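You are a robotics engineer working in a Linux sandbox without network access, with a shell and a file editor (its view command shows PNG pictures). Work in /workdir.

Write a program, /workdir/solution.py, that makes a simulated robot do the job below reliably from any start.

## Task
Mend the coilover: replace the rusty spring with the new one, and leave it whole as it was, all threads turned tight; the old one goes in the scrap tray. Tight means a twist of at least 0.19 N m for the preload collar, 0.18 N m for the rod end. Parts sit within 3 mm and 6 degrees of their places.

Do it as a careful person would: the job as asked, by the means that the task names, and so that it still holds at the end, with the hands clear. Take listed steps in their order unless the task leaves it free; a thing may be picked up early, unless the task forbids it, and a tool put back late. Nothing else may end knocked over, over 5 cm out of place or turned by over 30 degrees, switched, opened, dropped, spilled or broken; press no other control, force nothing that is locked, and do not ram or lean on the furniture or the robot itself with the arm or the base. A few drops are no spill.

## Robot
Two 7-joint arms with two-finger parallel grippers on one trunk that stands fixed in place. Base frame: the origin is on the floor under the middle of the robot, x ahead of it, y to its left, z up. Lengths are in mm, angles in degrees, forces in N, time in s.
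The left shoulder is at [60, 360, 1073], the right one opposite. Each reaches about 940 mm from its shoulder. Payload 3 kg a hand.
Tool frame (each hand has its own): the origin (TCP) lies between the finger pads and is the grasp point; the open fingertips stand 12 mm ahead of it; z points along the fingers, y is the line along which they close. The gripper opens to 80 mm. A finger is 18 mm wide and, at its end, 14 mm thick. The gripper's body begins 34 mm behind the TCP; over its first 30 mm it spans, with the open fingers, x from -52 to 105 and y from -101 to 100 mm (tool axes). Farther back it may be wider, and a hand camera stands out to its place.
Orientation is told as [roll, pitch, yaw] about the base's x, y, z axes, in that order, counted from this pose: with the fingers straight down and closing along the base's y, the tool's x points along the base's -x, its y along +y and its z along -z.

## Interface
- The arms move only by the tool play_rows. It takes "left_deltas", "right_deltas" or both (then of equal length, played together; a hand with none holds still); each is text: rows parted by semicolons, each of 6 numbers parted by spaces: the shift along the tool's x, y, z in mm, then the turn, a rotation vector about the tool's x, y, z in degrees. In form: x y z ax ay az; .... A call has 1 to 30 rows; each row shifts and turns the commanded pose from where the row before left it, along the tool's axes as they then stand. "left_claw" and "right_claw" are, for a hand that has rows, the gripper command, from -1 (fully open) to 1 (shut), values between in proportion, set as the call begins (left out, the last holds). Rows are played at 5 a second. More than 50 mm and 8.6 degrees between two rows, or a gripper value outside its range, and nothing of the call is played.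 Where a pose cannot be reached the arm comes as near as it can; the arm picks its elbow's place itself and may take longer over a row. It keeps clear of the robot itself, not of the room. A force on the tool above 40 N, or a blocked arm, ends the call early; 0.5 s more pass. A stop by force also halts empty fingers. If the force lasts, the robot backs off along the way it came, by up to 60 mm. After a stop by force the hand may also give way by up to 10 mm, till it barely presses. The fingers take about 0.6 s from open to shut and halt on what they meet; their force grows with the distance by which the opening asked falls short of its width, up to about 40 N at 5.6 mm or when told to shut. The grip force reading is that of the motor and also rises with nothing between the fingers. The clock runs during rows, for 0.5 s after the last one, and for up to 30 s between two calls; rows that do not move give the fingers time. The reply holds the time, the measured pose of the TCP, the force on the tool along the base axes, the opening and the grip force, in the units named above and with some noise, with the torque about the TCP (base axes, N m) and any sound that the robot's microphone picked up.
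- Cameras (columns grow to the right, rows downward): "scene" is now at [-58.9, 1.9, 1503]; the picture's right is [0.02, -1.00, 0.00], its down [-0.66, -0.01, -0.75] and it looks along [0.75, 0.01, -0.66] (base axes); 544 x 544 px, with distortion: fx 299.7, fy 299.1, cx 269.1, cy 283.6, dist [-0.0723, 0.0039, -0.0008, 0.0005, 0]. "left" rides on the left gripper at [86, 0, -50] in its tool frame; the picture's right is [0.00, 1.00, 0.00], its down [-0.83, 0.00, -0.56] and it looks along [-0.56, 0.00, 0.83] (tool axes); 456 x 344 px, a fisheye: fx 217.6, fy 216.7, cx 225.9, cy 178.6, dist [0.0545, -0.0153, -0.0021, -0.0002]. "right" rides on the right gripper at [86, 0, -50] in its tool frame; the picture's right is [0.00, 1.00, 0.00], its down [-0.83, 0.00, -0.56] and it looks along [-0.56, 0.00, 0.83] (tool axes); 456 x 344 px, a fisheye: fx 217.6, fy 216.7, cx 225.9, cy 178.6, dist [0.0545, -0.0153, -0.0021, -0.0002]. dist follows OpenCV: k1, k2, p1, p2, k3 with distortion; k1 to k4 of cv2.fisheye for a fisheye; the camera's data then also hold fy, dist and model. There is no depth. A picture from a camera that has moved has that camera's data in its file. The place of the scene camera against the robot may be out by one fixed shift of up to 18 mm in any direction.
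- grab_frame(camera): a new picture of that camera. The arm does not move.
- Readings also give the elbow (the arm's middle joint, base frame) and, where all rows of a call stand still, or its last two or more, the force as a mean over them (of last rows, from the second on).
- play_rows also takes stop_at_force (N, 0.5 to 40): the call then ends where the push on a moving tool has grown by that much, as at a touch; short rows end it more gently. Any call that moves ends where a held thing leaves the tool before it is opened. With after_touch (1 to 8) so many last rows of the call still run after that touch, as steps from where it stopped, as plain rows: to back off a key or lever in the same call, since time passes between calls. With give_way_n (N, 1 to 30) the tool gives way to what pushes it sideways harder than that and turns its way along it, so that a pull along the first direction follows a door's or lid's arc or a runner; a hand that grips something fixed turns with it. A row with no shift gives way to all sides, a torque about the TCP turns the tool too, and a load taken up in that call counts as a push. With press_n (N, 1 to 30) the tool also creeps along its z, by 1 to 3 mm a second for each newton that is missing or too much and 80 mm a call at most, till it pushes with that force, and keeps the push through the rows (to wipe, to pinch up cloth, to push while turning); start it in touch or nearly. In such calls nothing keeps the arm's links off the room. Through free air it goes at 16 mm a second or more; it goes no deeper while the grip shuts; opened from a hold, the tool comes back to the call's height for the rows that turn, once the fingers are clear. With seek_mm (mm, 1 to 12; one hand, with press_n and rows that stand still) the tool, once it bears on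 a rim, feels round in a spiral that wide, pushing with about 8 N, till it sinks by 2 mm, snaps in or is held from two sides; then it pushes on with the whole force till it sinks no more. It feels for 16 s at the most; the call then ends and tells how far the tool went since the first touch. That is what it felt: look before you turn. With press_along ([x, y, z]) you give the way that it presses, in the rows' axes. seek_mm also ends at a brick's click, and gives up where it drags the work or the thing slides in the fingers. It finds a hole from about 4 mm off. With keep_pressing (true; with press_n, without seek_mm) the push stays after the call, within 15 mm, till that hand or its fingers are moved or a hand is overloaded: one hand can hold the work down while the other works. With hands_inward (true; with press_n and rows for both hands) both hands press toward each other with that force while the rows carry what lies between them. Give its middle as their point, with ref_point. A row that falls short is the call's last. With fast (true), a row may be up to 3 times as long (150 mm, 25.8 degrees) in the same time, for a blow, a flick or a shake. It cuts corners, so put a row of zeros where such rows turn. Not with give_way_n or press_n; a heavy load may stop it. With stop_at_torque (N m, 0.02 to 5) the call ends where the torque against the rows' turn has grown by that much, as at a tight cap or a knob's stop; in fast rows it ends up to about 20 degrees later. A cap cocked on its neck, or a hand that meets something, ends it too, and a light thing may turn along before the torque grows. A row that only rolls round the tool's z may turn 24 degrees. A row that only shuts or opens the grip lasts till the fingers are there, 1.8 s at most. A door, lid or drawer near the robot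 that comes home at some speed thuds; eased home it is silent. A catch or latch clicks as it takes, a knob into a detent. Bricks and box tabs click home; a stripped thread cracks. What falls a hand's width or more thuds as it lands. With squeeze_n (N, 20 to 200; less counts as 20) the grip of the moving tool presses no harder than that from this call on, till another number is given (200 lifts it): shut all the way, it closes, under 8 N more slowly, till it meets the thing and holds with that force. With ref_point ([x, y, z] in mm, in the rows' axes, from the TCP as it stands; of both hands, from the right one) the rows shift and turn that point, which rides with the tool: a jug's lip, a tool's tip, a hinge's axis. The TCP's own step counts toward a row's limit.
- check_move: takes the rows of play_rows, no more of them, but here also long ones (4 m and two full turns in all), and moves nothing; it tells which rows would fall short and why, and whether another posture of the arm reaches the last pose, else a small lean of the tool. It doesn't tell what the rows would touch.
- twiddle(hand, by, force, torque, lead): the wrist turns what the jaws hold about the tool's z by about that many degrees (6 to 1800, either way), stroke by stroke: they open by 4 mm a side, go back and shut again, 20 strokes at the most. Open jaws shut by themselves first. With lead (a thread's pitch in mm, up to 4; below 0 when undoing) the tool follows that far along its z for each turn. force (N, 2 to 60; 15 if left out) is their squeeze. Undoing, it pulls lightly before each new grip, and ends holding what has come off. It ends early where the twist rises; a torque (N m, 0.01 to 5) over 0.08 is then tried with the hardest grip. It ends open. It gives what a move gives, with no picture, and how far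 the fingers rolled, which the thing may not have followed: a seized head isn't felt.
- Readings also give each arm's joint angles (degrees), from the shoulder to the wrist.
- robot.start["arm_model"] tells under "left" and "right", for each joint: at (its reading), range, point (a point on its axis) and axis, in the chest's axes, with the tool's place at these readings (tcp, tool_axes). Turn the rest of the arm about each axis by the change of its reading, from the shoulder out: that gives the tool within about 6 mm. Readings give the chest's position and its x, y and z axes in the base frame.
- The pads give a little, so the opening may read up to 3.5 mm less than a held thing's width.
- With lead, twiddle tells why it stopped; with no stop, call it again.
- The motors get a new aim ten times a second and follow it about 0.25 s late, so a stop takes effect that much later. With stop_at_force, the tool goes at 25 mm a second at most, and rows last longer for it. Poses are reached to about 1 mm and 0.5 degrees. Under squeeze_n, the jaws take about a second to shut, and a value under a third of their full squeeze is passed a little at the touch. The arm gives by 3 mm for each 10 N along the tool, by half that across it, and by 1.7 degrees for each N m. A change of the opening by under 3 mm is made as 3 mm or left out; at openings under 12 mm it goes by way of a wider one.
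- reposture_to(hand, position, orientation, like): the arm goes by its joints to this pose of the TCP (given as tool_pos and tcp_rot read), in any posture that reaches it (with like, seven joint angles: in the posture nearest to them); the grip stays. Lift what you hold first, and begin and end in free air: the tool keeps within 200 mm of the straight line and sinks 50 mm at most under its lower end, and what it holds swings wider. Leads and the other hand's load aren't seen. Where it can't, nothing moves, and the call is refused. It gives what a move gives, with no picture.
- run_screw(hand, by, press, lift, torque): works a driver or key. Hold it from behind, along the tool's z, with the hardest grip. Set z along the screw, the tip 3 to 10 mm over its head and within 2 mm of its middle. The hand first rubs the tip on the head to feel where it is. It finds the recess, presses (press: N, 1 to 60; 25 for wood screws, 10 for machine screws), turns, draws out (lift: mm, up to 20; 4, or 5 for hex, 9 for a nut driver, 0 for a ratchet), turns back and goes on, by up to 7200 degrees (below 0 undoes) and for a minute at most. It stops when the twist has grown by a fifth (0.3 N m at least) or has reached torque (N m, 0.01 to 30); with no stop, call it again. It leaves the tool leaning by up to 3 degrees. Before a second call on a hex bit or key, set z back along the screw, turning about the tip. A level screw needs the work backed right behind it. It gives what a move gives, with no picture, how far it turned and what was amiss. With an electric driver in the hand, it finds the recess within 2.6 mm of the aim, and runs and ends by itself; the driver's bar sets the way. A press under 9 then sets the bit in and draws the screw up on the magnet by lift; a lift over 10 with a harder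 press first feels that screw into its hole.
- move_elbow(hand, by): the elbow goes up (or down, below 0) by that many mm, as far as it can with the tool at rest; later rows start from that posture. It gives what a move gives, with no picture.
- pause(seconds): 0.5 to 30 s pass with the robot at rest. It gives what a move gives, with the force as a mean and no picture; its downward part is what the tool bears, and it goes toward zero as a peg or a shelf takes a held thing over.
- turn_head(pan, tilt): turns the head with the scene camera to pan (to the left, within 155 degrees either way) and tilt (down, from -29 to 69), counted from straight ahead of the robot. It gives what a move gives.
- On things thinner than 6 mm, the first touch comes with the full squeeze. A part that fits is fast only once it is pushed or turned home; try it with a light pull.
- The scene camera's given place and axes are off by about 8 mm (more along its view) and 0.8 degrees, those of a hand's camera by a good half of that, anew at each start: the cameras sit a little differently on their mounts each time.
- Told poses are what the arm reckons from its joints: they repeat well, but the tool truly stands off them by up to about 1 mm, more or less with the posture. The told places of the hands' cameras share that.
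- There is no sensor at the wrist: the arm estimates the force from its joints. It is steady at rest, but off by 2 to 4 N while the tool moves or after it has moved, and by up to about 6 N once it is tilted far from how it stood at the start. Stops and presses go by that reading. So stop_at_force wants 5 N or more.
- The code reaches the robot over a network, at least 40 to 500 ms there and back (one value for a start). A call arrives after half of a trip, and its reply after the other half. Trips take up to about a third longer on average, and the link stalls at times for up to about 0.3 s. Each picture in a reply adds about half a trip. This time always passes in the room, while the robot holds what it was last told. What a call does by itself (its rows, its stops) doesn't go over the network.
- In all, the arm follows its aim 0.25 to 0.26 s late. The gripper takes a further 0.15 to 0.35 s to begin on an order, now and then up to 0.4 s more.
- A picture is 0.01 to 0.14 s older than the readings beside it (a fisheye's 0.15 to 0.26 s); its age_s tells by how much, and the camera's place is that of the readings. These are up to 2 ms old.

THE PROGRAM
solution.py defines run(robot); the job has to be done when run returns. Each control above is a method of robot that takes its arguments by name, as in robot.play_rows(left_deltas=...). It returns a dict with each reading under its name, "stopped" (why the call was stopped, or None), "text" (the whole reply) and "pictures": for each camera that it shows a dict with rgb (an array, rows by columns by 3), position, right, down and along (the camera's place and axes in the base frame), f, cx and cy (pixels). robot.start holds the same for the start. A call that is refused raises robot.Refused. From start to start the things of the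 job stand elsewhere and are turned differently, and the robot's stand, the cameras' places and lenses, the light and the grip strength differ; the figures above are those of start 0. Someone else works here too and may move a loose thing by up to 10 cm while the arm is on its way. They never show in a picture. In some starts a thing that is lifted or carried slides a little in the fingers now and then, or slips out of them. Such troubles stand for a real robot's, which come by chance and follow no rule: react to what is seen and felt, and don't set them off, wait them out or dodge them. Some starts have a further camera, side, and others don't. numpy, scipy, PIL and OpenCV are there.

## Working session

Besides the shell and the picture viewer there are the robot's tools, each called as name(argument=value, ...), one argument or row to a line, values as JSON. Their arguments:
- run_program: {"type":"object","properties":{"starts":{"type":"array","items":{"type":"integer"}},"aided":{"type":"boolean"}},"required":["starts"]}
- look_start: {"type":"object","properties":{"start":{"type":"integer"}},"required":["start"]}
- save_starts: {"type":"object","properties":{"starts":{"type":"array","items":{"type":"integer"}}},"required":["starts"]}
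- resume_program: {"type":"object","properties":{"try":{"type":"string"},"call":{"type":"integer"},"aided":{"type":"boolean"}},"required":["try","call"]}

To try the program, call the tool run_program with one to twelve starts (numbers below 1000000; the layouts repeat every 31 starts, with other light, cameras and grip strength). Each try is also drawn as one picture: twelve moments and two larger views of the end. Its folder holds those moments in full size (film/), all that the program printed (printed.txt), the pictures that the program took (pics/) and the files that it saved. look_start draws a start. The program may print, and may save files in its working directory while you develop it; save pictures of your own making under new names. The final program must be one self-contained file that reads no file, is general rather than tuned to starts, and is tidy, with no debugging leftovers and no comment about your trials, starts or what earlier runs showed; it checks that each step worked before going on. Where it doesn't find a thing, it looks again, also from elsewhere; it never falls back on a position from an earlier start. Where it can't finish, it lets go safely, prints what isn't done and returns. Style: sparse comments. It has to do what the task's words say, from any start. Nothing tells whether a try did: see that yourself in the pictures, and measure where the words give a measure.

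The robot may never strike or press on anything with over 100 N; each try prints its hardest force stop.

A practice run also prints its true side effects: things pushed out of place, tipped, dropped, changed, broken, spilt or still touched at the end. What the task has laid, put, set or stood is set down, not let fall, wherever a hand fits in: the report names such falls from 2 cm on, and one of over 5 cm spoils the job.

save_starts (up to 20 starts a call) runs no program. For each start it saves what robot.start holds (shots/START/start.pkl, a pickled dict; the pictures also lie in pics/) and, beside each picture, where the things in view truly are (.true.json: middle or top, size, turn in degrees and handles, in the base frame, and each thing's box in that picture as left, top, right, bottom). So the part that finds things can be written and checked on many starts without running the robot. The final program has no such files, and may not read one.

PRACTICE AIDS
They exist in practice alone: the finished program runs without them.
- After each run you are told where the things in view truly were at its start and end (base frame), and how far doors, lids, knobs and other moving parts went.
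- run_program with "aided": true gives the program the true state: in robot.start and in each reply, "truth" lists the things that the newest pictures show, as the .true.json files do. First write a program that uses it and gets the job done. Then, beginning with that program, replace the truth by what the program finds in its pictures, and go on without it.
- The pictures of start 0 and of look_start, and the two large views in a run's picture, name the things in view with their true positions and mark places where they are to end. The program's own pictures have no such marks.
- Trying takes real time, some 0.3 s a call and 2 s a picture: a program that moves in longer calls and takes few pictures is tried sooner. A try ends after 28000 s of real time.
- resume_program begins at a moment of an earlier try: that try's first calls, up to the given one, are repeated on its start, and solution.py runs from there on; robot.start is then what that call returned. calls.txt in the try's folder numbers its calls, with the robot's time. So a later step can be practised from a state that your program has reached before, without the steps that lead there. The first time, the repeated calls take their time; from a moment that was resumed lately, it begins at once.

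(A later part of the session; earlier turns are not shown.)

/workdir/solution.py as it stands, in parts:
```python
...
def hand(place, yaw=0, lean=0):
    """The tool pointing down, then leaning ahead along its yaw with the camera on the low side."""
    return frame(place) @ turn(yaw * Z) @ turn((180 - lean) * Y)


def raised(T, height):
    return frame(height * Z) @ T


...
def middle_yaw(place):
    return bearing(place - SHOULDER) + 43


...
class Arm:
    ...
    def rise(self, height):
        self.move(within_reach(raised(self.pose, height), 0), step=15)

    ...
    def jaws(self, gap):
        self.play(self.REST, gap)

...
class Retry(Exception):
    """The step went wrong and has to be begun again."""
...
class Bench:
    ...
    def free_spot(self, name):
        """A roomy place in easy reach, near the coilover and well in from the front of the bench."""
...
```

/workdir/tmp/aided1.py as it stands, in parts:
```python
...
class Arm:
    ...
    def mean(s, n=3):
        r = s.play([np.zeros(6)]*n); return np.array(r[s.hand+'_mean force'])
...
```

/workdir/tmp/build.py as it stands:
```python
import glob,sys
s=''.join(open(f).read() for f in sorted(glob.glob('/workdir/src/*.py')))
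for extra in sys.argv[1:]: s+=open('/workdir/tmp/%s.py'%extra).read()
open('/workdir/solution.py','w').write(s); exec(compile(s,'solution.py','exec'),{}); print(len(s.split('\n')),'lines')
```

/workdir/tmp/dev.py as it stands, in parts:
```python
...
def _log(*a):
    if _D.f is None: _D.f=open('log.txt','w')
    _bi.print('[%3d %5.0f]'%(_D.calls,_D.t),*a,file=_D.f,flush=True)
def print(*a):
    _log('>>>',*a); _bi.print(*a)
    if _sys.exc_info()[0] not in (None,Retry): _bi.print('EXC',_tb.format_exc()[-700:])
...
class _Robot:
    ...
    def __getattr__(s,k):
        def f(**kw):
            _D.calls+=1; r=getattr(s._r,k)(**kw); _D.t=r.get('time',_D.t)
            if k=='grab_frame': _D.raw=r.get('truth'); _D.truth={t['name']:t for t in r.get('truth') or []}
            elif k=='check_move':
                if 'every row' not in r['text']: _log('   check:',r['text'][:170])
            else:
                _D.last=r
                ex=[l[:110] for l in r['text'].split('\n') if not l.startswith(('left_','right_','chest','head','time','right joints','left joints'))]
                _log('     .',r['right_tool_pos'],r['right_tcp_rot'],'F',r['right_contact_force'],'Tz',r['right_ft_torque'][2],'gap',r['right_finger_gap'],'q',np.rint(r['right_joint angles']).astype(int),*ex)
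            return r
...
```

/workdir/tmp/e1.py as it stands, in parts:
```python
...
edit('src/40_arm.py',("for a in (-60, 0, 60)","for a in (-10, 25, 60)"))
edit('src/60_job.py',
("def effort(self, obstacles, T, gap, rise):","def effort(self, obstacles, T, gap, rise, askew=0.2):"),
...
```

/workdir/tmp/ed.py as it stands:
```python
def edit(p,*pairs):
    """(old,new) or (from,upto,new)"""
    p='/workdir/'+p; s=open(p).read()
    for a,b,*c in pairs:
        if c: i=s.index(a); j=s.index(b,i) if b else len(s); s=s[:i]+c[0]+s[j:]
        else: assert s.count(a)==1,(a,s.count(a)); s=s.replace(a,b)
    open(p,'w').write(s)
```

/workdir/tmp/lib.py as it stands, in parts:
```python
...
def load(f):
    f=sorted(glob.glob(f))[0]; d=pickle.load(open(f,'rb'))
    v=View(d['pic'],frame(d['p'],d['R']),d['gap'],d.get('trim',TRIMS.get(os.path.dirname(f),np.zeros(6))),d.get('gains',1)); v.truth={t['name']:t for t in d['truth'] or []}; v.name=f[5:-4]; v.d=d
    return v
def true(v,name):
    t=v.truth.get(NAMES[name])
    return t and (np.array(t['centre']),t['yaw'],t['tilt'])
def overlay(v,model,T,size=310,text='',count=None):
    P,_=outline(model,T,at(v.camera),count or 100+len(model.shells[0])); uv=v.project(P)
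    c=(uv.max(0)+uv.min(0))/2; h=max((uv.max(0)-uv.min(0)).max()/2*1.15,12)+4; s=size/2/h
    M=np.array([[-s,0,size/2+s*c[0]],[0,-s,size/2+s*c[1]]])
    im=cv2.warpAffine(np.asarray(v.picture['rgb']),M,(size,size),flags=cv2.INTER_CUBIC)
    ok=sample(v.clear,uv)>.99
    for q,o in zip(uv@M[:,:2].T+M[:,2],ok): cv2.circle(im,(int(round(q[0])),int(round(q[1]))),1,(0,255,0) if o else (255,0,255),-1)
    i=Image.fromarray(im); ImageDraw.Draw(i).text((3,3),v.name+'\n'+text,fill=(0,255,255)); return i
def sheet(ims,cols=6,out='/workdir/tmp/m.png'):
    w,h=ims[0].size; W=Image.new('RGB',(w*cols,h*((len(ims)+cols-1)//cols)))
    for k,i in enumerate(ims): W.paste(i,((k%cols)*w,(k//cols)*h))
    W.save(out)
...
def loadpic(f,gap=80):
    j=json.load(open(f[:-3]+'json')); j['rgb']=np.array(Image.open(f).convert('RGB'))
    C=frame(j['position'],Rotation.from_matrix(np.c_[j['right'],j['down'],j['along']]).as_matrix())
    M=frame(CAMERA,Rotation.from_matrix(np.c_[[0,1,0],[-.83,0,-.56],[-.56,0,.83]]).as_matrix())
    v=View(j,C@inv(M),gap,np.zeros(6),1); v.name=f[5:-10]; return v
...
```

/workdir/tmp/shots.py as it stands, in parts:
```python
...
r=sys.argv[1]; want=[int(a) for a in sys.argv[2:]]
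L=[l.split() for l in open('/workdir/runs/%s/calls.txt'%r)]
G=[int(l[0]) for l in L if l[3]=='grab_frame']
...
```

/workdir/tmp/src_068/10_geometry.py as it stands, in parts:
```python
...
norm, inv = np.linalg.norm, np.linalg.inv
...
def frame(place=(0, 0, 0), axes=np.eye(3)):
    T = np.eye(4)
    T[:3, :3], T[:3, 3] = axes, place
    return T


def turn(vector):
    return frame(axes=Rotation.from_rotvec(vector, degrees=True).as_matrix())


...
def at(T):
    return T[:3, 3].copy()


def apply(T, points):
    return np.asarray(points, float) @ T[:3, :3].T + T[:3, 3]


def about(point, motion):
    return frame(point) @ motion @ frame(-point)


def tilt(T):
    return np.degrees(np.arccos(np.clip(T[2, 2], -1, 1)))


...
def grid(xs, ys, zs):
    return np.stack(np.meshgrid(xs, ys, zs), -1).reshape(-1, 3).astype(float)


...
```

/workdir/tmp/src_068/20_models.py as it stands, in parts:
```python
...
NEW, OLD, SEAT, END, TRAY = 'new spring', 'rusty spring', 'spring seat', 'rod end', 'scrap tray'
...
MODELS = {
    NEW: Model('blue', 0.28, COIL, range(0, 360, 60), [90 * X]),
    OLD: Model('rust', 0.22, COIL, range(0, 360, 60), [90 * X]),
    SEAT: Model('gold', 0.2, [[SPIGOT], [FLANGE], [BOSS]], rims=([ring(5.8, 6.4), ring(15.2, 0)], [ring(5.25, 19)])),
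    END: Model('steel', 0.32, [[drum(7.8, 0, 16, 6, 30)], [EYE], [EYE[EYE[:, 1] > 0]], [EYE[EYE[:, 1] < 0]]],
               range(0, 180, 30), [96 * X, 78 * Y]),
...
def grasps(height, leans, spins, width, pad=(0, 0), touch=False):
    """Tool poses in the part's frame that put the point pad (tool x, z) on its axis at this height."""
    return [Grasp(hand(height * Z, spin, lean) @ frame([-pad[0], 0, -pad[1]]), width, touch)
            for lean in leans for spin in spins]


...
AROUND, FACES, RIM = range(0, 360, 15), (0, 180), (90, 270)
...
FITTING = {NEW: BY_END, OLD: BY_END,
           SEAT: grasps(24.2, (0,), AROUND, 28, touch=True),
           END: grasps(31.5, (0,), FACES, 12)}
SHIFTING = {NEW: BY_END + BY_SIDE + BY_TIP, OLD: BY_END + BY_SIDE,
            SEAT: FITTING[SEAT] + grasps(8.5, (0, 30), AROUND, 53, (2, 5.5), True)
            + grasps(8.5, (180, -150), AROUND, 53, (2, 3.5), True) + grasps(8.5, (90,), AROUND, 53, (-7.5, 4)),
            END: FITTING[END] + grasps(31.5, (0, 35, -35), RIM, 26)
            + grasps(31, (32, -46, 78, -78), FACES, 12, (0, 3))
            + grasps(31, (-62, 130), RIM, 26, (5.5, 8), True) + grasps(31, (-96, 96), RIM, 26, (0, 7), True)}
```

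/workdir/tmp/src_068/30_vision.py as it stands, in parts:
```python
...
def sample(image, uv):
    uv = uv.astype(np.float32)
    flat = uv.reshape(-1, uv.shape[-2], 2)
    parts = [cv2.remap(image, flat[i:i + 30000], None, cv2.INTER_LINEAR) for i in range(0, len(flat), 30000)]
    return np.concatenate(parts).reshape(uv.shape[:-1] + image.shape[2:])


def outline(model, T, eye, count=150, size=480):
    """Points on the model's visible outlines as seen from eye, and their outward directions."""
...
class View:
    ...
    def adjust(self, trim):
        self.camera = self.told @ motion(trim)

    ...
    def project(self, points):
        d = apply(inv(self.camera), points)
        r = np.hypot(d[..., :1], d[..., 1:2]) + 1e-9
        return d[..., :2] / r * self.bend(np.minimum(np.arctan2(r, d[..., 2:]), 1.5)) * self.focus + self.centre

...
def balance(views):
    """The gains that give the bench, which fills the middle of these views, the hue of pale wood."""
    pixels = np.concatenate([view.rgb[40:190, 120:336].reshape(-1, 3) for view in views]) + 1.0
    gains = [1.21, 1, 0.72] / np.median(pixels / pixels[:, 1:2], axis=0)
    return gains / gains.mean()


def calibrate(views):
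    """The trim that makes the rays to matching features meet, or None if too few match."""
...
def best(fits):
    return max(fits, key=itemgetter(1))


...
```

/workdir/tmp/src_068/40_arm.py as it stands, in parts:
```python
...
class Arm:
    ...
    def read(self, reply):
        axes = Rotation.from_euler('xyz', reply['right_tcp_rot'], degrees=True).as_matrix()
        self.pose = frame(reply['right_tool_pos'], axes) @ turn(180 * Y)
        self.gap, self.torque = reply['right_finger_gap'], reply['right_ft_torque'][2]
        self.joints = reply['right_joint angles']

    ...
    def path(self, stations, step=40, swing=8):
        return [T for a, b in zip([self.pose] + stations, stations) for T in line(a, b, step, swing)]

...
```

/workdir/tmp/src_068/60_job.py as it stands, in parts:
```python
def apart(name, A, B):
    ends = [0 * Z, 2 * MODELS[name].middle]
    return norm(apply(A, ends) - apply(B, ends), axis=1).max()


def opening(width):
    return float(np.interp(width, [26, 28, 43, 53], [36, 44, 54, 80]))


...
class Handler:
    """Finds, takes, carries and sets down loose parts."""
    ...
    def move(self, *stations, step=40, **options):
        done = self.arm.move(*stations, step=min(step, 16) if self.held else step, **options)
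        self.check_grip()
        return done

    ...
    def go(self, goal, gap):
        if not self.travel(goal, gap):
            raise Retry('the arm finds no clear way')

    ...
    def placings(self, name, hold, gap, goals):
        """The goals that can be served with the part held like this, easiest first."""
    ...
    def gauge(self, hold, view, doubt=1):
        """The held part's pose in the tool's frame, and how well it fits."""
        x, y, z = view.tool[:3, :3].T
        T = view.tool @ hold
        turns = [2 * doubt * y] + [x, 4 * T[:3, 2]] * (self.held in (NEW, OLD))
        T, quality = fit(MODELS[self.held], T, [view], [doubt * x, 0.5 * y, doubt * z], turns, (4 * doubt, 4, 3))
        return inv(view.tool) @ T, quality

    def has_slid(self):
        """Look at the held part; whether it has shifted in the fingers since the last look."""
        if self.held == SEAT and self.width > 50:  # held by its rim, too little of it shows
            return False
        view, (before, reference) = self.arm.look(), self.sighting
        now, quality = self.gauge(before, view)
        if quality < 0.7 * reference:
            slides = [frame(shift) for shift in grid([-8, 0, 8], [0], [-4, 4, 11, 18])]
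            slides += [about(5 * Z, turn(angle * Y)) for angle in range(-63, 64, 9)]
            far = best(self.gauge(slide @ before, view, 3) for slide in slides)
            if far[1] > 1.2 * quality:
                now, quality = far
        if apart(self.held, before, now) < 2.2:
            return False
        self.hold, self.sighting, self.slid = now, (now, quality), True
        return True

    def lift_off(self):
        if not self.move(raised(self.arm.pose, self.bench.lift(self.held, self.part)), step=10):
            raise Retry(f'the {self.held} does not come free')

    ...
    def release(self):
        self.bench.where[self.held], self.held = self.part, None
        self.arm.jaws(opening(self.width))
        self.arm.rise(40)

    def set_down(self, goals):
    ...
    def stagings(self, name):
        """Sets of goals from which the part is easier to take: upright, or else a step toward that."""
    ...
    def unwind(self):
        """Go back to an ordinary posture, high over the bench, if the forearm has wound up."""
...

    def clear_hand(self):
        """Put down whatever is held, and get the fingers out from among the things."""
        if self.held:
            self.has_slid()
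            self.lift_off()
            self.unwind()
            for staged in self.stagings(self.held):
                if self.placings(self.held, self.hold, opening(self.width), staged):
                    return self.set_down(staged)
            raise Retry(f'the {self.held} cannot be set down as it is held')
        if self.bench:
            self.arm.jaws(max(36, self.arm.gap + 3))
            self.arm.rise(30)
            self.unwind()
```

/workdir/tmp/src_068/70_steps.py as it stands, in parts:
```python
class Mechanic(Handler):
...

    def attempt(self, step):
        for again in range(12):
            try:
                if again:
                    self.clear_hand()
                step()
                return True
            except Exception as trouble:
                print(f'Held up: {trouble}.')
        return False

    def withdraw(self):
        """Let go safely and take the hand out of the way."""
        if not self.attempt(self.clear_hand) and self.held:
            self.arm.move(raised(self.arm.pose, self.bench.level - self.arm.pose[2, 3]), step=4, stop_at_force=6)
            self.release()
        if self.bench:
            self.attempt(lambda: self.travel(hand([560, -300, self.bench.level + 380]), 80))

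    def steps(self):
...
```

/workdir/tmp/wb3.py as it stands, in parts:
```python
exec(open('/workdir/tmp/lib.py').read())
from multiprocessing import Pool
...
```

```bash
cd /workdir && cat tmp/dev.py tmp/x_resume.py tmp/ed.py && cat > tmp/t20.py <<'EOF'
exec(open('/workdir/tmp/lib.py').read())
r='068_start200004'
L=[l.split() for l in open('runs/%s/calls.txt'%r)]
G=[int(l[0]) for l in L if l[3]=='grab_frame']
F=sorted(glob.glob('runs/%s/pics/*right.png'%r))[1:]
vs=[loadpic(f) for f in F[:7]]
trim=calibrate(vs); gains=balance(vs[:3]); print(trim,gains)
def V(g,gap=11.1):
    v=loadpic(F[G.index(g)],gap); v.gains=gains; v.adjust(trim); return v
class A: pass
h=Handler.__new__(Handler); h.held=END; h.width=12; h.arm=A()
ims=[]
for g in grasps(31,(78,-78),FACES,12,(0,3))[::2]:
    print(h.gauge(inv(g.pose),V(263))[1])
h.hold=max((inv(g.pose) for g in grasps(31,(78,-78),FACES,12,(0,3))),key=lambda H:h.gauge(H,V(263))[1])
h.sighting=h.gauge(h.hold,V(263)); v=V(263); ims.append(overlay(v,MODELS[END],v.tool@h.sighting[0]))
for g in (269,270,272,274,278,279,281,283,285,295,315):
    v=V(g); h.arm.look=lambda v=v:v
    q=h.gauge(h.sighting[0],v)[1]; ref=h.sighting[1]
    s=h.has_slid(); print(g,round(ref,2),round(q,2),s,at(h.hold),h.hold[:3,2],round(h.sighting[1],2))
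    ims.append(overlay(v,MODELS[END],v.tool@h.hold))
sheet(ims,4)
EOF
python3 tmp/t20.py
```

```text
# ---- dev hooks
import pickle as _pk, sys as _sys, time as _time, traceback as _tb, builtins as _bi
np.set_printoptions(precision=1, suppress=True, linewidth=200)
_N={NEW:'spring',OLD:'rusty spring',SEAT:'top spring seat',END:'rod end',TRAY:'scrap tray'}
class _D: n=0; calls=0; t=0; truth={}; f=None; m=None; last=None
def _log(*a):
    if _D.f is None: _D.f=open('log.txt','w')
    _bi.print('[%3d %5.0f]'%(_D.calls,_D.t),*a,file=_D.f,flush=True)
def print(*a):
    _log('>>>',*a); _bi.print(*a)
    if _sys.exc_info()[0] not in (None,Retry): _bi.print('EXC',_tb.format_exc()[-700:])
def _ps(name,T):
    if T is None: return 'None'
    c=apply(T,MODELS[name].middle); s='%s yaw %.0f tilt %.0f'%(c,bearing(T[:,0]),tilt(T)); t=_D.truth.get(_N[name])
    return s+(' ERR %s (yaw %.0f tilt %d)'%(c-t['centre'],t['yaw'],t['tilt']) if t else '')
class _Robot:
    def __init__(s,r): s._r=r; s.start=r.start; s.Refused=r.Refused
    def __getattr__(s,k):
        def f(**kw):
            _D.calls+=1; r=getattr(s._r,k)(**kw); _D.t=r.get('time',_D.t)
            if k=='grab_frame': _D.raw=r.get('truth'); _D.truth={t['name']:t for t in r.get('truth') or []}
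            elif k=='check_move':
                if 'every row' not in r['text']: _log('   check:',r['text'][:170])
            else:
                _D.last=r
                ex=[l[:110] for l in r['text'].split('\n') if not l.startswith(('left_','right_','chest','head','time','right joints','left joints'))]
                _log('     .',r['right_tool_pos'],r['right_tcp_rot'],'F',r['right_contact_force'],'Tz',r['right_ft_torque'][2],'gap',r['right_finger_gap'],'q',np.rint(r['right_joint angles']).astype(int),*ex)
            return r
        return f
def _wrap(cls,name,after=None,before=None):
    f=getattr(cls,name)
    def g(self,*a,**k):
        if before: _log(name,before(self,*a))
        r=f(self,*a,**k)
        if after: _log('  ',name,after(self,r,*a))
        return r
    setattr(cls,name,g)
def _saved(s,v):
    _D.n+=1; fr=_sys._getframe(2); tag='%03d_%s'%(_D.n,fr.f_code.co_name)
    _pk.dump(dict(pic=v.picture,truth=_D.raw,p=at(s.pose),R=s.pose[:3,:3],gap=s.gap,trim=s.trim,gains=s.gains),open(tag+'.pkl','wb')); return tag
_wrap(Arm,'look',_saved)
_wrap(Bench,'on_axis',lambda s,r,n,*a:'%s q %.2f %s'%(n,r[1],_ps(n,r[0])))
_wrap(Bench,'on_bench',lambda s,r,n,*a:'%s q %.2f %s'%(n,r[1],_ps(n,r[0])))
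_wrap(Bench,'free_spot',lambda s,r,*a:r)
_m=Bench.match
def _match(s,n,T,v):
    r=_m(s,n,T,v)
    if _sys._getframe(1).f_code.co_name not in ('on_bench','<genexpr>'): _log('   match %s q %.2f %s'%(n,r[1],_ps(n,r[0])))
    return r
Bench.match=_match
_g=Handler.gauge
def _gauge(s,h,v,doubt=1):
    r=_g(s,h,v,doubt)
    if doubt==1: _log('   gauge q %.2f'%r[1],at(r[0]),'turn',turn_of(r[0]@inv(h)),_ps(s.held,v.tool@r[0]))
    return r
Handler.gauge=_gauge
_wrap(Handler,'has_slid',lambda s,r:'%s hold %s %s'%(r,at(s.hold),_ps(s.held,s.part)))
_wrap(Handler,'lower',lambda s,r,*a:'%.1f'%r)
_wrap(Handler,'close_on',before=lambda s,n,g:'%s grasp %s lean %.0f twist %.0f'%(n,at(g.pose),180-tilt(s.arm.pose),twist_of(s.arm.pose)))
_wrap(Mechanic,'recalibrate',lambda s,r:str(np.round(np.r_[s.arm.trim,s.arm.gains],2).tolist()))
_wrap(Mechanic,'feel_height',lambda s,r:'%.1f'%r)
_wrap(Mechanic,'feel_twist',lambda s,r:'%.2f yaw %.0f h %.2f'%(r,s.yaw,s.height))
_wrap(Mechanic,'is_caught',lambda s,r:r)
_wrap(Mechanic,'guide_is_down',lambda s,r:(r,_D.truth.get('spring guide',{}).get('centre')))
_sd=Mechanic.spring_is_down
def _spring_is_down(s,before):
    a=np.average
    def avg(*x,**k): r=a(*x,**k); _log('   band change %.2f'%r); return r
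    np.average=avg
    try: r=_sd(s,before)
    finally: np.average=a
    _log('   spring_is_down',r,_D.truth.get('rusty spring',{}).get('centre')); return r
Mechanic.spring_is_down=_spring_is_down
def _state(m,tag):
    d={k:v for k,v in m.__dict__.items() if k not in('robot','arm','views','bench')}
    _pk.dump((d,m.bench and {k:(np.float32(v) if k in('cells','space') else v) for k,v in m.bench.__dict__.items()},m.arm.trim),open('state_%s.pk'%tag,'wb'))
_at=Mechanic.attempt
def _attempt(s,step):
    _D.m=s; _log('=====STEP',getattr(step,'__name__','')); _state(s,'%03d'%_D.calls); return _at(s,step)
Mechanic.attempt=_attempt
_run=run
def run(robot):
    try: _run(_Robot(robot))
    except Exception: print(_tb.format_exc()[-900:])
    _log('END cpu %.0f'%_time.process_time())

def _restore(robot,path):
    m=Mechanic(robot); d,b,trim=_pk.load(open(path,'rb')); m.__dict__.update(d); m.bench=Bench(b['rig']); m.bench.__dict__.update(b); m.arm.trim=trim; return m
def edit(p,*pairs):
    """(old,new) or (from,upto,new)"""
    p='/workdir/'+p; s=open(p).read()
    for a,b,*c in pairs:
        if c: i=s.index(a); j=s.index(b,i) if b else len(s); s=s[:i]+c[0]+s[j:]
        else: assert s.count(a)==1,(a,s.count(a)); s=s.replace(a,b)
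    open(p,'w').write(s)
[ 1.03 -0.63 -3.49 -0.23  0.04  0.22] [1.04 0.99 0.96]
0.5466469948459298
0.05289338090784594
269 0.55 0.39 False [30.32  0.    9.45] [-0.98  0.   -0.21] 0.55
270 0.55 0.38 True [ 21.86   0.26 -12.58] [-0.79  0.    0.61] 0.53
272 0.53 0.49 False [ 21.86   0.26 -12.58] [-0.79  0.    0.61] 0.53
274 0.53 0.46 False [ 21.86   0.26 -12.58] [-0.79  0.    0.61] 0.53
278 0.53 0.55 False [ 21.86   0.26 -12.58] [-0.79  0.    0.61] 0.53
279 0.53 0.56 False [ 21.86   0.26 -12.58] [-0.79  0.    0.61] 0.53
281 0.53 0.55 False [ 21.86   0.26 -12.58] [-0.79  0.    0.61] 0.53
283 0.53 0.56 False [ 21.86   0.26 -12.58] [-0.79  0.    0.61] 0.53
285 0.53 0.54 False [ 21.86   0.26 -12.58] [-0.79  0.    0.61] 0.53
295 0.53 0.44 False [ 21.86   0.26 -12.58] [-0.79  0.    0.61] 0.53
315 0.53 0.45 False [ 21.86   0.26 -12.58] [-0.79  0.    0.61] 0.53
```

View /workdir/tmp/m.png

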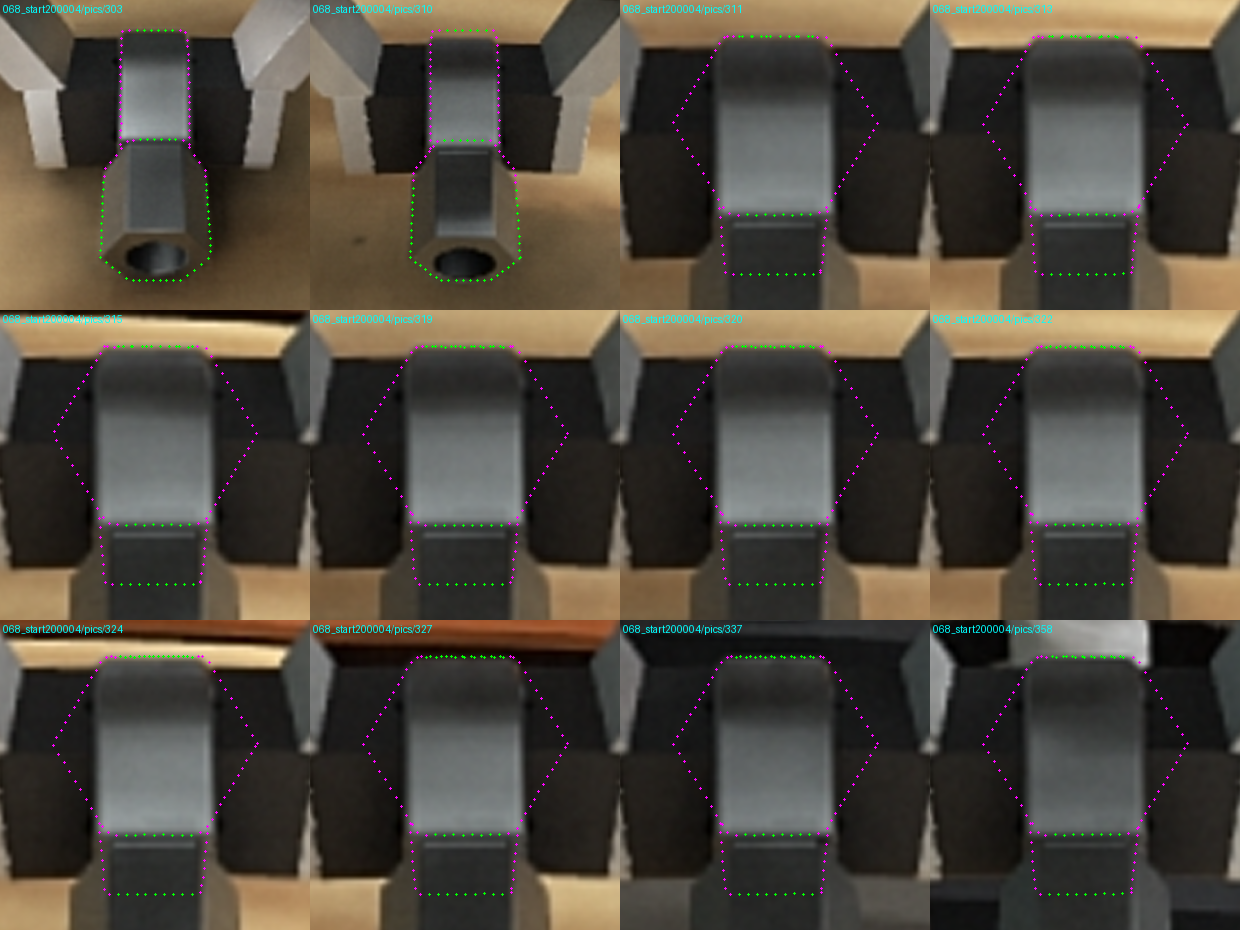

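```bash
cd /workdir && nproc && ls runs/*/*has_slid.pkl | wc -l && cat > tmp/t21.py <<'EOF'
exec(open('/workdir/tmp/lib.py').read())
from multiprocessing import Pool
cv2.setNumThreads(1)
def extent(name,hold,view):
    uv=view.project(outline(MODELS[name],view.tool@hold,at(view.camera))[0])
    return float(sample(view.clear,uv).mean()*np.ptp(uv,axis=0).sum())
def job(d):
    out=[]; h=Handler.__new__(Handler); base=None
    for f in sorted(glob.glob(d+'/[0-9]*.pkl')):
        if f.endswith(('close_on.pkl','remove_end.pkl')): base=f; sight=None
        elif f.endswith('has_slid.pkl') and base:
            if sight is None:
                b=load(base); c=[(norm(true(b,n)[0]-at(b.tool)),n) for n in (END,SEAT) if true(b,n)]
                if not c or b.gap>30 or min(c)[0]>25: base=None; continue
                name=h.held=min(c)[1]
                hs=[inv(g.pose) for g in (SHIFTING[END] if name==END else FITTING[SEAT][:1]) if -4<b.gap-g.width<1.5]
                hs=[H for H in hs if norm(apply(b.tool@H,MODELS[name].middle)-true(b,name)[0])<5]
                if not hs: base=None; continue
                sight=best(h.gauge(H,b) for H in hs)
            v=load(f); t=true(v,name)
            if not t or norm(t[0]-at(v.tool))>50: continue
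            slides=[frame(s) for s in grid([-8,0,8],[0],[-4,4,11,18])]+[about(5*Z,turn(a*Y)) for a in range(-63,64,9)]
            cs=[h.gauge(sight[0],v)]+[h.gauge(s@sight[0],v,3) for s in slides]
            rec=lambda H,q,v:(q,extent(name,H,v),norm(apply(v.tool@H,MODELS[name].middle)-t[0]),abs(tilt(v.tool@H)-t[2]),apart(name,H,sight[0]))
            out.append((f,name,rec(*sight,v),[rec(*c,v) for c in cs]))
    return out
ds=sorted({os.path.dirname(f) for f in glob.glob('runs/*/*has_slid.pkl')})
with Pool(os.cpu_count()) as p: R=sum(p.map(job,ds,1),[])
pickle.dump(R,open('tmp/slidbench.pk','wb')); print(len(R))
EOF
OMP_NUM_THREADS=1 OPENBLAS_NUM_THREADS=1 timeout 560 python3 tmp/t21.py
```

```text
2
1018
520
```

```bash
cd /workdir && cat > tmp/t22.py <<'EOF'
import pickle,numpy as np
R=pickle.load(open('tmp/slidbench.pk','rb'))
ok=lambda c:c[2]<4 and c[3]<12
for name in ('rod end','spring seat'):
    S=[r for r in R if r[1]==name]; slid=[r for r in S if not ok(r[2])]
    print(name,len(S),'truly slid',len(slid),'with a right candidate',sum(any(map(ok,r[3])) for r in slid))
    for gate in (0.7,9):
        for p in (0,0.5,1):
            fa=miss=wrong=0; bad=[]
            for f,_,ref,cs in S:
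                w=lambda c:c[0]*c[1]**p
                c=cs[0]
                if c[0]<gate*ref[0]:
                    far=max(cs[1:],key=w)
                    if w(far)>1.2*w(c): c=far
                if c[4]<2.2: c=ref
                if not ok(c):
                    bad.append(f[5:-13])
                    if ok(ref): fa+=1
                    elif c is ref: miss+=1
                    else: wrong+=1
            print('  gate',gate,'p',p,'false',fa,'missed',miss,'wrong',wrong,bad[:7] if gate<1 else '')
EOF
python3 tmp/t22.py
```

```text
rod end 310 truly slid 21 with a right candidate 20
  gate 0.7 p 0 false 1 missed 5 wrong 8 ['023_start2/025', '023_start2/026', '028_start8/014', '041_start67/055', '041_start67/056', '041_start67/057', '042_start72/047']
  gate 0.7 p 0.5 false 0 missed 5 wrong 8 ['023_start2/025', '023_start2/026', '041_start67/055', '041_start67/056', '041_start67/057', '042_start72/047', '042_start72/049']
  gate 0.7 p 1 false 0 missed 5 wrong 9 ['023_start2/025', '023_start2/026', '041_start67/053', '041_start67/055', '041_start67/056', '041_start67/057', '042_start72/047']
  gate 9 p 0 false 10 missed 2 wrong 8 
  gate 9 p 0.5 false 10 missed 2 wrong 8 
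  gate 9 p 1 false 10 missed 2 wrong 9 
spring seat 210 truly slid 6 with a right candidate 6
  gate 0.7 p 0 false 0 missed 0 wrong 0 []
  gate 0.7 p 0.5 false 0 missed 0 wrong 0 []
  gate 0.7 p 1 false 0 missed 0 wrong 0 []
  gate 9 p 0 false 0 missed 0 wrong 0 
  gate 9 p 0.5 false 0 missed 0 wrong 0 
  gate 9 p 1 false 0 missed 0 wrong 0 
```

```bash
cd /workdir && cat > tmp/t23.py <<'EOF'
exec(open('/workdir/tmp/lib.py').read())
from multiprocessing import Pool
cv2.setNumThreads(1)
def extent(name,hold,view):
    uv=view.project(outline(MODELS[name],view.tool@hold,at(view.camera))[0])
    return float(sample(view.clear,uv).mean()*np.ptp(uv,axis=0).sum())
def job(d):
    out=[]; h=Handler.__new__(Handler); base=None
    for f in sorted(glob.glob(d+'/[0-9]*.pkl')):
        if f.endswith(('close_on.pkl','remove_end.pkl')): base=f; sight=None
        elif f.endswith('has_slid.pkl') and base:
            b=load(base); c=[(norm(true(b,n)[0]-at(b.tool)),n) for n in (NEW,OLD) if true(b,n)]
            if not c or not 48<b.gap<56 or min(c)[0]>70: base=None; continue
            name=h.held=min(c)[1]; v=load(f); t=true(v,name)
            if not t or norm(t[0]-at(v.tool))>90: continue
            if norm(apply(inv(v.tool),t[0])-apply(inv(b.tool),true(b,name)[0]))<4: continue
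            if sight is None:
                hs=[inv(g.pose) for g in SHIFTING[NEW][::2]]
                hs=sorted(hs,key=lambda H:norm(apply(b.tool@H,MODELS[name].middle)-true(b,name)[0]))[:24]
                sight=best(h.gauge(H,b) for H in hs)
            slides=[frame(s) for s in grid([-8,0,8],[0],[-4,4,11,18])]+[about(5*Z,turn(a*Y)) for a in range(-63,64,9)]
            cs=[h.gauge(sight[0],v)]+[h.gauge(s@sight[0],v,3) for s in slides]
            fold=lambda a:min(a,180-a)
            rec=lambda H,q,v:(q,extent(name,H,v),norm(apply(v.tool@H,MODELS[name].middle)-t[0]),abs(fold(tilt(v.tool@H))-fold(t[2])),apart(name,H,sight[0]))
            out.append((f,name,rec(*sight,v),[rec(*c,v) for c in cs]))
    return out
ds=sorted({os.path.dirname(f) for f in glob.glob('runs/*/*has_slid.pkl')})
with Pool(2) as p: R=sum(p.map(job,ds,1),[])
print(len(R))
for f,name,ref,cs in R[:40]:
    o=[]
    for p in (0,.5):
        w=lambda c:c[0]*c[1]**p
        c=cs[0]
        if c[0]<.7*ref[0]:
            far=max(cs[1:],key=w)
            if w(far)>1.2*w(c): c=far
        o.append('%.1f/%.0f'%(c[2],c[3]))
    print(f[5:-13],name[:3],'slid %.0f'%ref[2],*o)
EOF
OMP_NUM_THREADS=1 OPENBLAS_NUM_THREADS=1 timeout 560 python3 tmp/t23.py
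```

```text
43
022_start2/011 new slid 119 119.4/1 119.4/1
023_start2/012 new slid 119 118.9/3 118.9/3
023_start2/013 new slid 97 97.0/0 97.0/0
023_start2/014 new slid 110 109.1/5 109.1/5
023_start2/015 new slid 109 108.3/5 108.3/5
023_start2/016 new slid 118 117.9/10 117.9/10
023_start2/017 new slid 98 98.2/10 98.2/10
024_start2/011 new slid 120 120.7/0 120.7/0
024_start2/012 new slid 120 120.7/0 120.7/0
026_start2/010 new slid 28 1.4/0 1.4/0
026_start2/011 new slid 27 1.7/0 1.7/0
026_start2/012 new slid 27 1.8/0 1.8/0
026_start2/013 new slid 27 2.0/0 2.0/0
026_start2/014 new slid 28 1.6/0 1.6/0
026_start2/015 new slid 28 1.7/0 1.7/0
026_start2/016 new slid 27 1.7/0 1.7/0
026_start2/017 new slid 27 1.9/0 1.9/0
026_start2/018 new slid 28 1.7/1 1.7/1
026_start2/019 new slid 29 2.1/0 2.1/0
026_start2/020 new slid 29 3.6/1 3.6/1
026_start2/021 new slid 30 4.5/0 4.5/0
026_start2/022 new slid 30 4.8/0 4.8/0
026_start2/023 new slid 28 2.9/0 2.9/0
026_start2/024 new slid 28 3.6/0 3.6/0
037_start33/044 new slid 5 2.9/0 2.9/0
037_start33/045 new slid 5 2.7/0 2.7/0
037_start33/046 new slid 5 2.8/0 2.8/0
042_start73/029 rus slid 5 1.0/0 1.0/0
042_start73/030 rus slid 5 0.8/0 0.8/0
042_start73/032 rus slid 5 0.8/0 0.8/0
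042_start73/033 rus slid 5 1.2/0 1.2/0
047_start130/029 rus slid 9 3.0/0 3.0/0
047_start130/030 rus slid 9 2.8/1 2.8/1
047_start130/033 rus slid 9 3.3/1 3.3/1
047_start130/034 rus slid 8 2.9/1 2.9/1
058_start130/021 new slid 13 10.6/3 10.6/3
058_start130/022 new slid 13 3.0/1 3.0/1
058_start130/023 new slid 14 2.2/1 2.2/1
058_start130/024 new slid 14 2.7/1 2.7/1
058_start130/025 new slid 14 8.9/3 8.9/3
```

```bash
cd /workdir && cat > tmp/e2.py <<'EOF'
exec(open('/workdir/tmp/ed.py').read())
edit('src/60_job.py',
("""        now, quality = self.gauge(before, view)
""","    def lift_off(self):",
'''
        def evidence(sighting):  # a pose that the fingers mostly hide fits too easily
            uv = view.project(outline(MODELS[self.held], view.tool @ sighting[0], at(view.camera))[0])
            return sighting[1] * np.sqrt(sample(view.clear, uv).mean() * np.ptp(uv, axis=0).sum())

        now = self.gauge(before, view)
        if now[1] < 0.7 * reference:
            slides = [frame(shift) for shift in grid([-8, 0, 8], [0], [-4, 4, 11, 18])]
            slides += [about(5 * Z, turn(angle * Y)) for angle in range(-63, 64, 9)]
            far = max((self.gauge(slide @ before, view, 3) for slide in slides), key=evidence)
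            if evidence(far) > 1.2 * evidence(now):
                now = far
        if apart(self.held, before, now[0]) < 2.2:
            return False
        self.hold, self.sighting, self.slid = now[0], now, True
        return True

'''),
("    def clear_hand(self):",None,
'''    def let_down(self):
        """Lower the held part just as it is until it touches, and let go; it has to be looked for anew."""
        name, T = self.held, self.arm.pose
        self.arm.move(raised(T, self.bench.level - T[2, 3]), step=3, stop_at_force=6)
        self.release()
        self.last_seen[name] = self.bench.where.pop(name)

    def clear_hand(self, neatly=True):
        """Put down whatever is held, and get the fingers out from among the things."""
        if self.held:
            self.has_slid()
            self.lift_off()
            self.unwind()
            for staged in self.stagings(self.held) if neatly else ():
                if self.placings(self.held, self.hold, opening(self.width), staged):
                    return self.set_down(staged)
            spot = self.bench.free_spot(self.held)
            self.go(hand(spot + 150 * Z, middle_yaw(spot)), None)
            self.let_down()
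        elif self.bench:
            self.arm.jaws(max(36, self.arm.gap + 3))
            self.arm.rise(30)
            self.unwind()


'''))
edit('src/70_steps.py',
("    def attempt(self, step):","        if self.bench:\n            self.attempt(lambda",
'''    def attempt(self, step):
        still_held = 0
        for again in range(12):
            try:
                if again:
                    self.clear_hand(neatly=still_held < 3)
                still_held = 0
                step()
                return True
            except Exception as trouble:
                print(f'Held up: {trouble}.')
                still_held += bool(self.held)
        return False

    def withdraw(self):
        """Let go safely and take the hand out of the way."""
        if not self.attempt(self.clear_hand) and self.held:
            self.let_down()
'''))
EOF
python3 tmp/e2.py && diff -r tmp/src_068 src; python3 tmp/t20.py | tail -11
```

```text
diff -r tmp/src_068/60_job.py src/60_job.py
267,268c267,273
<         now, quality = self.gauge(before, view)
<         if quality < 0.7 * reference:
---
> 
>         def evidence(sighting):  # a pose that the fingers mostly hide fits too easily
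>             uv = view.project(outline(MODELS[self.held], view.tool @ sighting[0], at(view.camera))[0])
>             return sighting[1] * np.sqrt(sample(view.clear, uv).mean() * np.ptp(uv, axis=0).sum())
> 
>         now = self.gauge(before, view)
>         if now[1] < 0.7 * reference:
271,274c276,279
<             far = best(self.gauge(slide @ before, view, 3) for slide in slides)
<             if far[1] > 1.2 * quality:
<                 now, quality = far
<         if apart(self.held, before, now) < 2.2:
---
>             far = max((self.gauge(slide @ before, view, 3) for slide in slides), key=evidence)
>             if evidence(far) > 1.2 * evidence(now):
>                 now = far
>         if apart(self.held, before, now[0]) < 2.2:
276c281
<         self.hold, self.sighting, self.slid = now, (now, quality), True
---
>         self.hold, self.sighting, self.slid = now[0], now, True
411c416,423
<     def clear_hand(self):
---
>     def let_down(self):
>         """Lower the held part just as it is until it touches, and let go; it has to be looked for anew."""
>         name, T = self.held, self.arm.pose
>         self.arm.move(raised(T, self.bench.level - T[2, 3]), step=3, stop_at_force=6)
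>         self.release()
>         self.last_seen[name] = self.bench.where.pop(name)
> 
>     def clear_hand(self, neatly=True):
417c429
<             for staged in self.stagings(self.held):
---
>             for staged in self.stagings(self.held) if neatly else ():
420,421c432,435
<             raise Retry(f'the {self.held} cannot be set down as it is held')
<         if self.bench:
---
>             spot = self.bench.free_spot(self.held)
>             self.go(hand(spot + 150 * Z, middle_yaw(spot)), None)
>             self.let_down()
>         elif self.bench:
diff -r tmp/src_068/70_steps.py src/70_steps.py
347a348
>         still_held = 0
351c352,353
<                     self.clear_hand()
---
>                     self.clear_hand(neatly=still_held < 3)
>                 still_held = 0
355a358
>                 still_held += bool(self.held)
361,362c364
<             self.arm.move(raised(self.arm.pose, self.bench.level - self.arm.pose[2, 3]), step=4, stop_at_force=6)
<             self.release()
---
>             self.let_down()
269 0.55 0.39 False [30.32  0.    9.45] [-0.98  0.   -0.21] 0.55
270 0.55 0.38 False [30.32  0.    9.45] [-0.98  0.   -0.21] 0.55
272 0.55 0.62 False [30.32  0.    9.45] [-0.98  0.   -0.21] 0.55
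274 0.55 0.74 False [30.32  0.    9.45] [-0.98  0.   -0.21] 0.55
278 0.55 0.38 False [30.32  0.    9.45] [-0.98  0.   -0.21] 0.55
279 0.55 0.39 False [30.32  0.    9.45] [-0.98  0.   -0.21] 0.55
281 0.55 0.65 False [30.32  0.    9.45] [-0.98  0.   -0.21] 0.55
283 0.55 0.75 False [30.32  0.    9.45] [-0.98  0.   -0.21] 0.55
285 0.55 0.74 False [30.32  0.    9.45] [-0.98  0.   -0.21] 0.55
295 0.55 0.72 False [30.32  0.    9.45] [-0.98  0.   -0.21] 0.55
315 0.55 0.5 False [30.32  0.    9.45] [-0.98  0.   -0.21] 0.55
```

```bash
cd /workdir && cat > tmp/x_force.py <<'EOF'

_forced=set()
_carry,_let=Handler.carry,Handler.let_down
def _c(s,goals):
    if s.held not in _forced: raise Retry('LAB refusal for the '+s.held)
    return _carry(s,goals)
def _l(s):
    _forced.add(s.held); _log('LET DOWN',s.held); _let(s)
Handler.carry,Handler.let_down=_c,_l
EOF
python3 tmp/build.py dev x_force
```

```text
1585 lines
```

run_program(
  starts=[0,5],
  aided=true,
)

```text
start 0: the program ran to its end; ended at 780 s after 445 calls; force stops 0; side effects: none; picture: runs/069_start0/film.png
truly, at the start (base frame, mm): damper middle [808.0, -130.0, 850.0], turned -90.0 degrees; spring guide middle [808.0, -130.0, 822.0], turned -89.0 degrees; bump stop middle [808.0, -130.0, 893.0], turned -90.0 degrees; spring middle [689.0, -189.0, 793.0], turned 127.0 degrees; top spring seat middle [808.0, -130.0, 929.0], turned -90.0 degrees; preload collar middle [808.0, -130.0, 810.0], turned -90.0 degrees; rod end middle [808.0, -130.0, 960.0], turned -90.0 degrees; rusty spring middle [808.0, -130.0, 872.0], turned -90.0 degrees; scrap top [822.0, 85.0, 744.0], turned -90.0 degrees
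truly, at the end (base frame, mm): damper middle [808.0, -131.0, 850.0], turned -93.0 degrees; spring guide middle [807.0, -131.0, 822.0], turned -93.0 degrees; bump stop middle [808.0, -131.0, 894.0], turned -95.0 degrees; spring middle [807.0, -131.0, 872.0], turned -175.0 degrees; top spring seat middle [808.0, -131.0, 929.0], turned -45.0 degrees; preload collar middle [808.0, -131.0, 810.0], turned -93.0 degrees; rod end middle [808.0, -131.0, 960.0], turned 88.0 degrees; rusty spring middle [812.0, 59.0, 798.0], turned -30.0 degrees; scrap top [822.0, 85.0, 744.0], turned -90.0 degrees
Held up: LAB refusal for the rod end.
Held up: LAB refusal for the rod end.
Held up: LAB refusal for the rod end.
Held up: LAB refusal for the spring seat.
Held up: LAB refusal for the spring seat.
Held up: LAB refusal for the spring seat.
Held up: LAB refusal for the rusty spring.
Held up: LAB refusal for the rusty spring.
Held up: LAB refusal for the rusty spring.
Held up: the rusty spring has moved.
Held up: LAB refusal for the new spring.
Held up: LAB refusal for the new spring.
Held up: LAB refusal for the new spring.
The coilover is mended.

start 5: the program ran to its end; ended at 794 s after 490 calls; force stops 0; side effects: none; picture: runs/069_start5/film.png
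truly, at the start (base frame, mm): damper middle [808.0, -130.0, 850.0], turned -90.0 degrees; spring guide middle [808.0, -130.0, 822.0], turned -89.0 degrees; bump stop middle [808.0, -130.0, 893.0], turned -90.0 degrees; spring middle [688.0, -59.0, 793.0], turned -58.0 degrees; top spring seat middle [808.0, -130.0, 929.0], turned -90.0 degrees; preload collar middle [808.0, -130.0, 810.0], turned -90.0 degrees; rod end middle [808.0, -130.0, 960.0], turned -90.0 degrees; rusty spring middle [808.0, -130.0, 872.0], turned -90.0 degrees; scrap top [822.0, 85.0, 744.0], turned -90.0 degrees
truly, at the end (base frame, mm): damper middle [808.0, -130.0, 850.0], turned -93.0 degrees; spring guide middle [808.0, -129.0, 822.0], turned -92.0 degrees; bump stop middle [808.0, -130.0, 894.0], turned -97.0 degrees; spring middle [808.0, -130.0, 872.0], turned -147.0 degrees; top spring seat middle [808.0, -130.0, 929.0], turned -32.0 degrees; preload collar middle [808.0, -130.0, 810.0], turned -93.0 degrees; rod end middle [808.0, -130.0, 960.0], turned 88.0 degrees; rusty spring middle [810.0, 66.0, 797.0], turned 31.0 degrees; scrap top [822.0, 85.0, 744.0], turned -90.0 degrees
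Held up: LAB refusal for the rod end.
Held up: LAB refusal for the rod end.
Held up: LAB refusal for the rod end.
Held up: LAB refusal for the spring seat.
Held up: LAB refusal for the spring seat.
Held up: LAB refusal for the spring seat.
Held up: LAB refusal for the rusty spring.
Held up: LAB refusal for the rusty spring.
Held up: LAB refusal for the rusty spring.
Held up: LAB refusal for the new spring.
Held up: LAB refusal for the new spring.
Held up: LAB refusal for the new spring.
The coilover is mended.
```

```bash
cd /workdir && python3 tmp/build.py && grep -nE "pickle|open\(|truth|LAB|_log" solution.py; awk 'length>120' solution.py | wc -l; python3 -m pyflakes solution.py 2>&1 | head
```

```text
1490 lines
0
python3.13: No module named pyflakes
```

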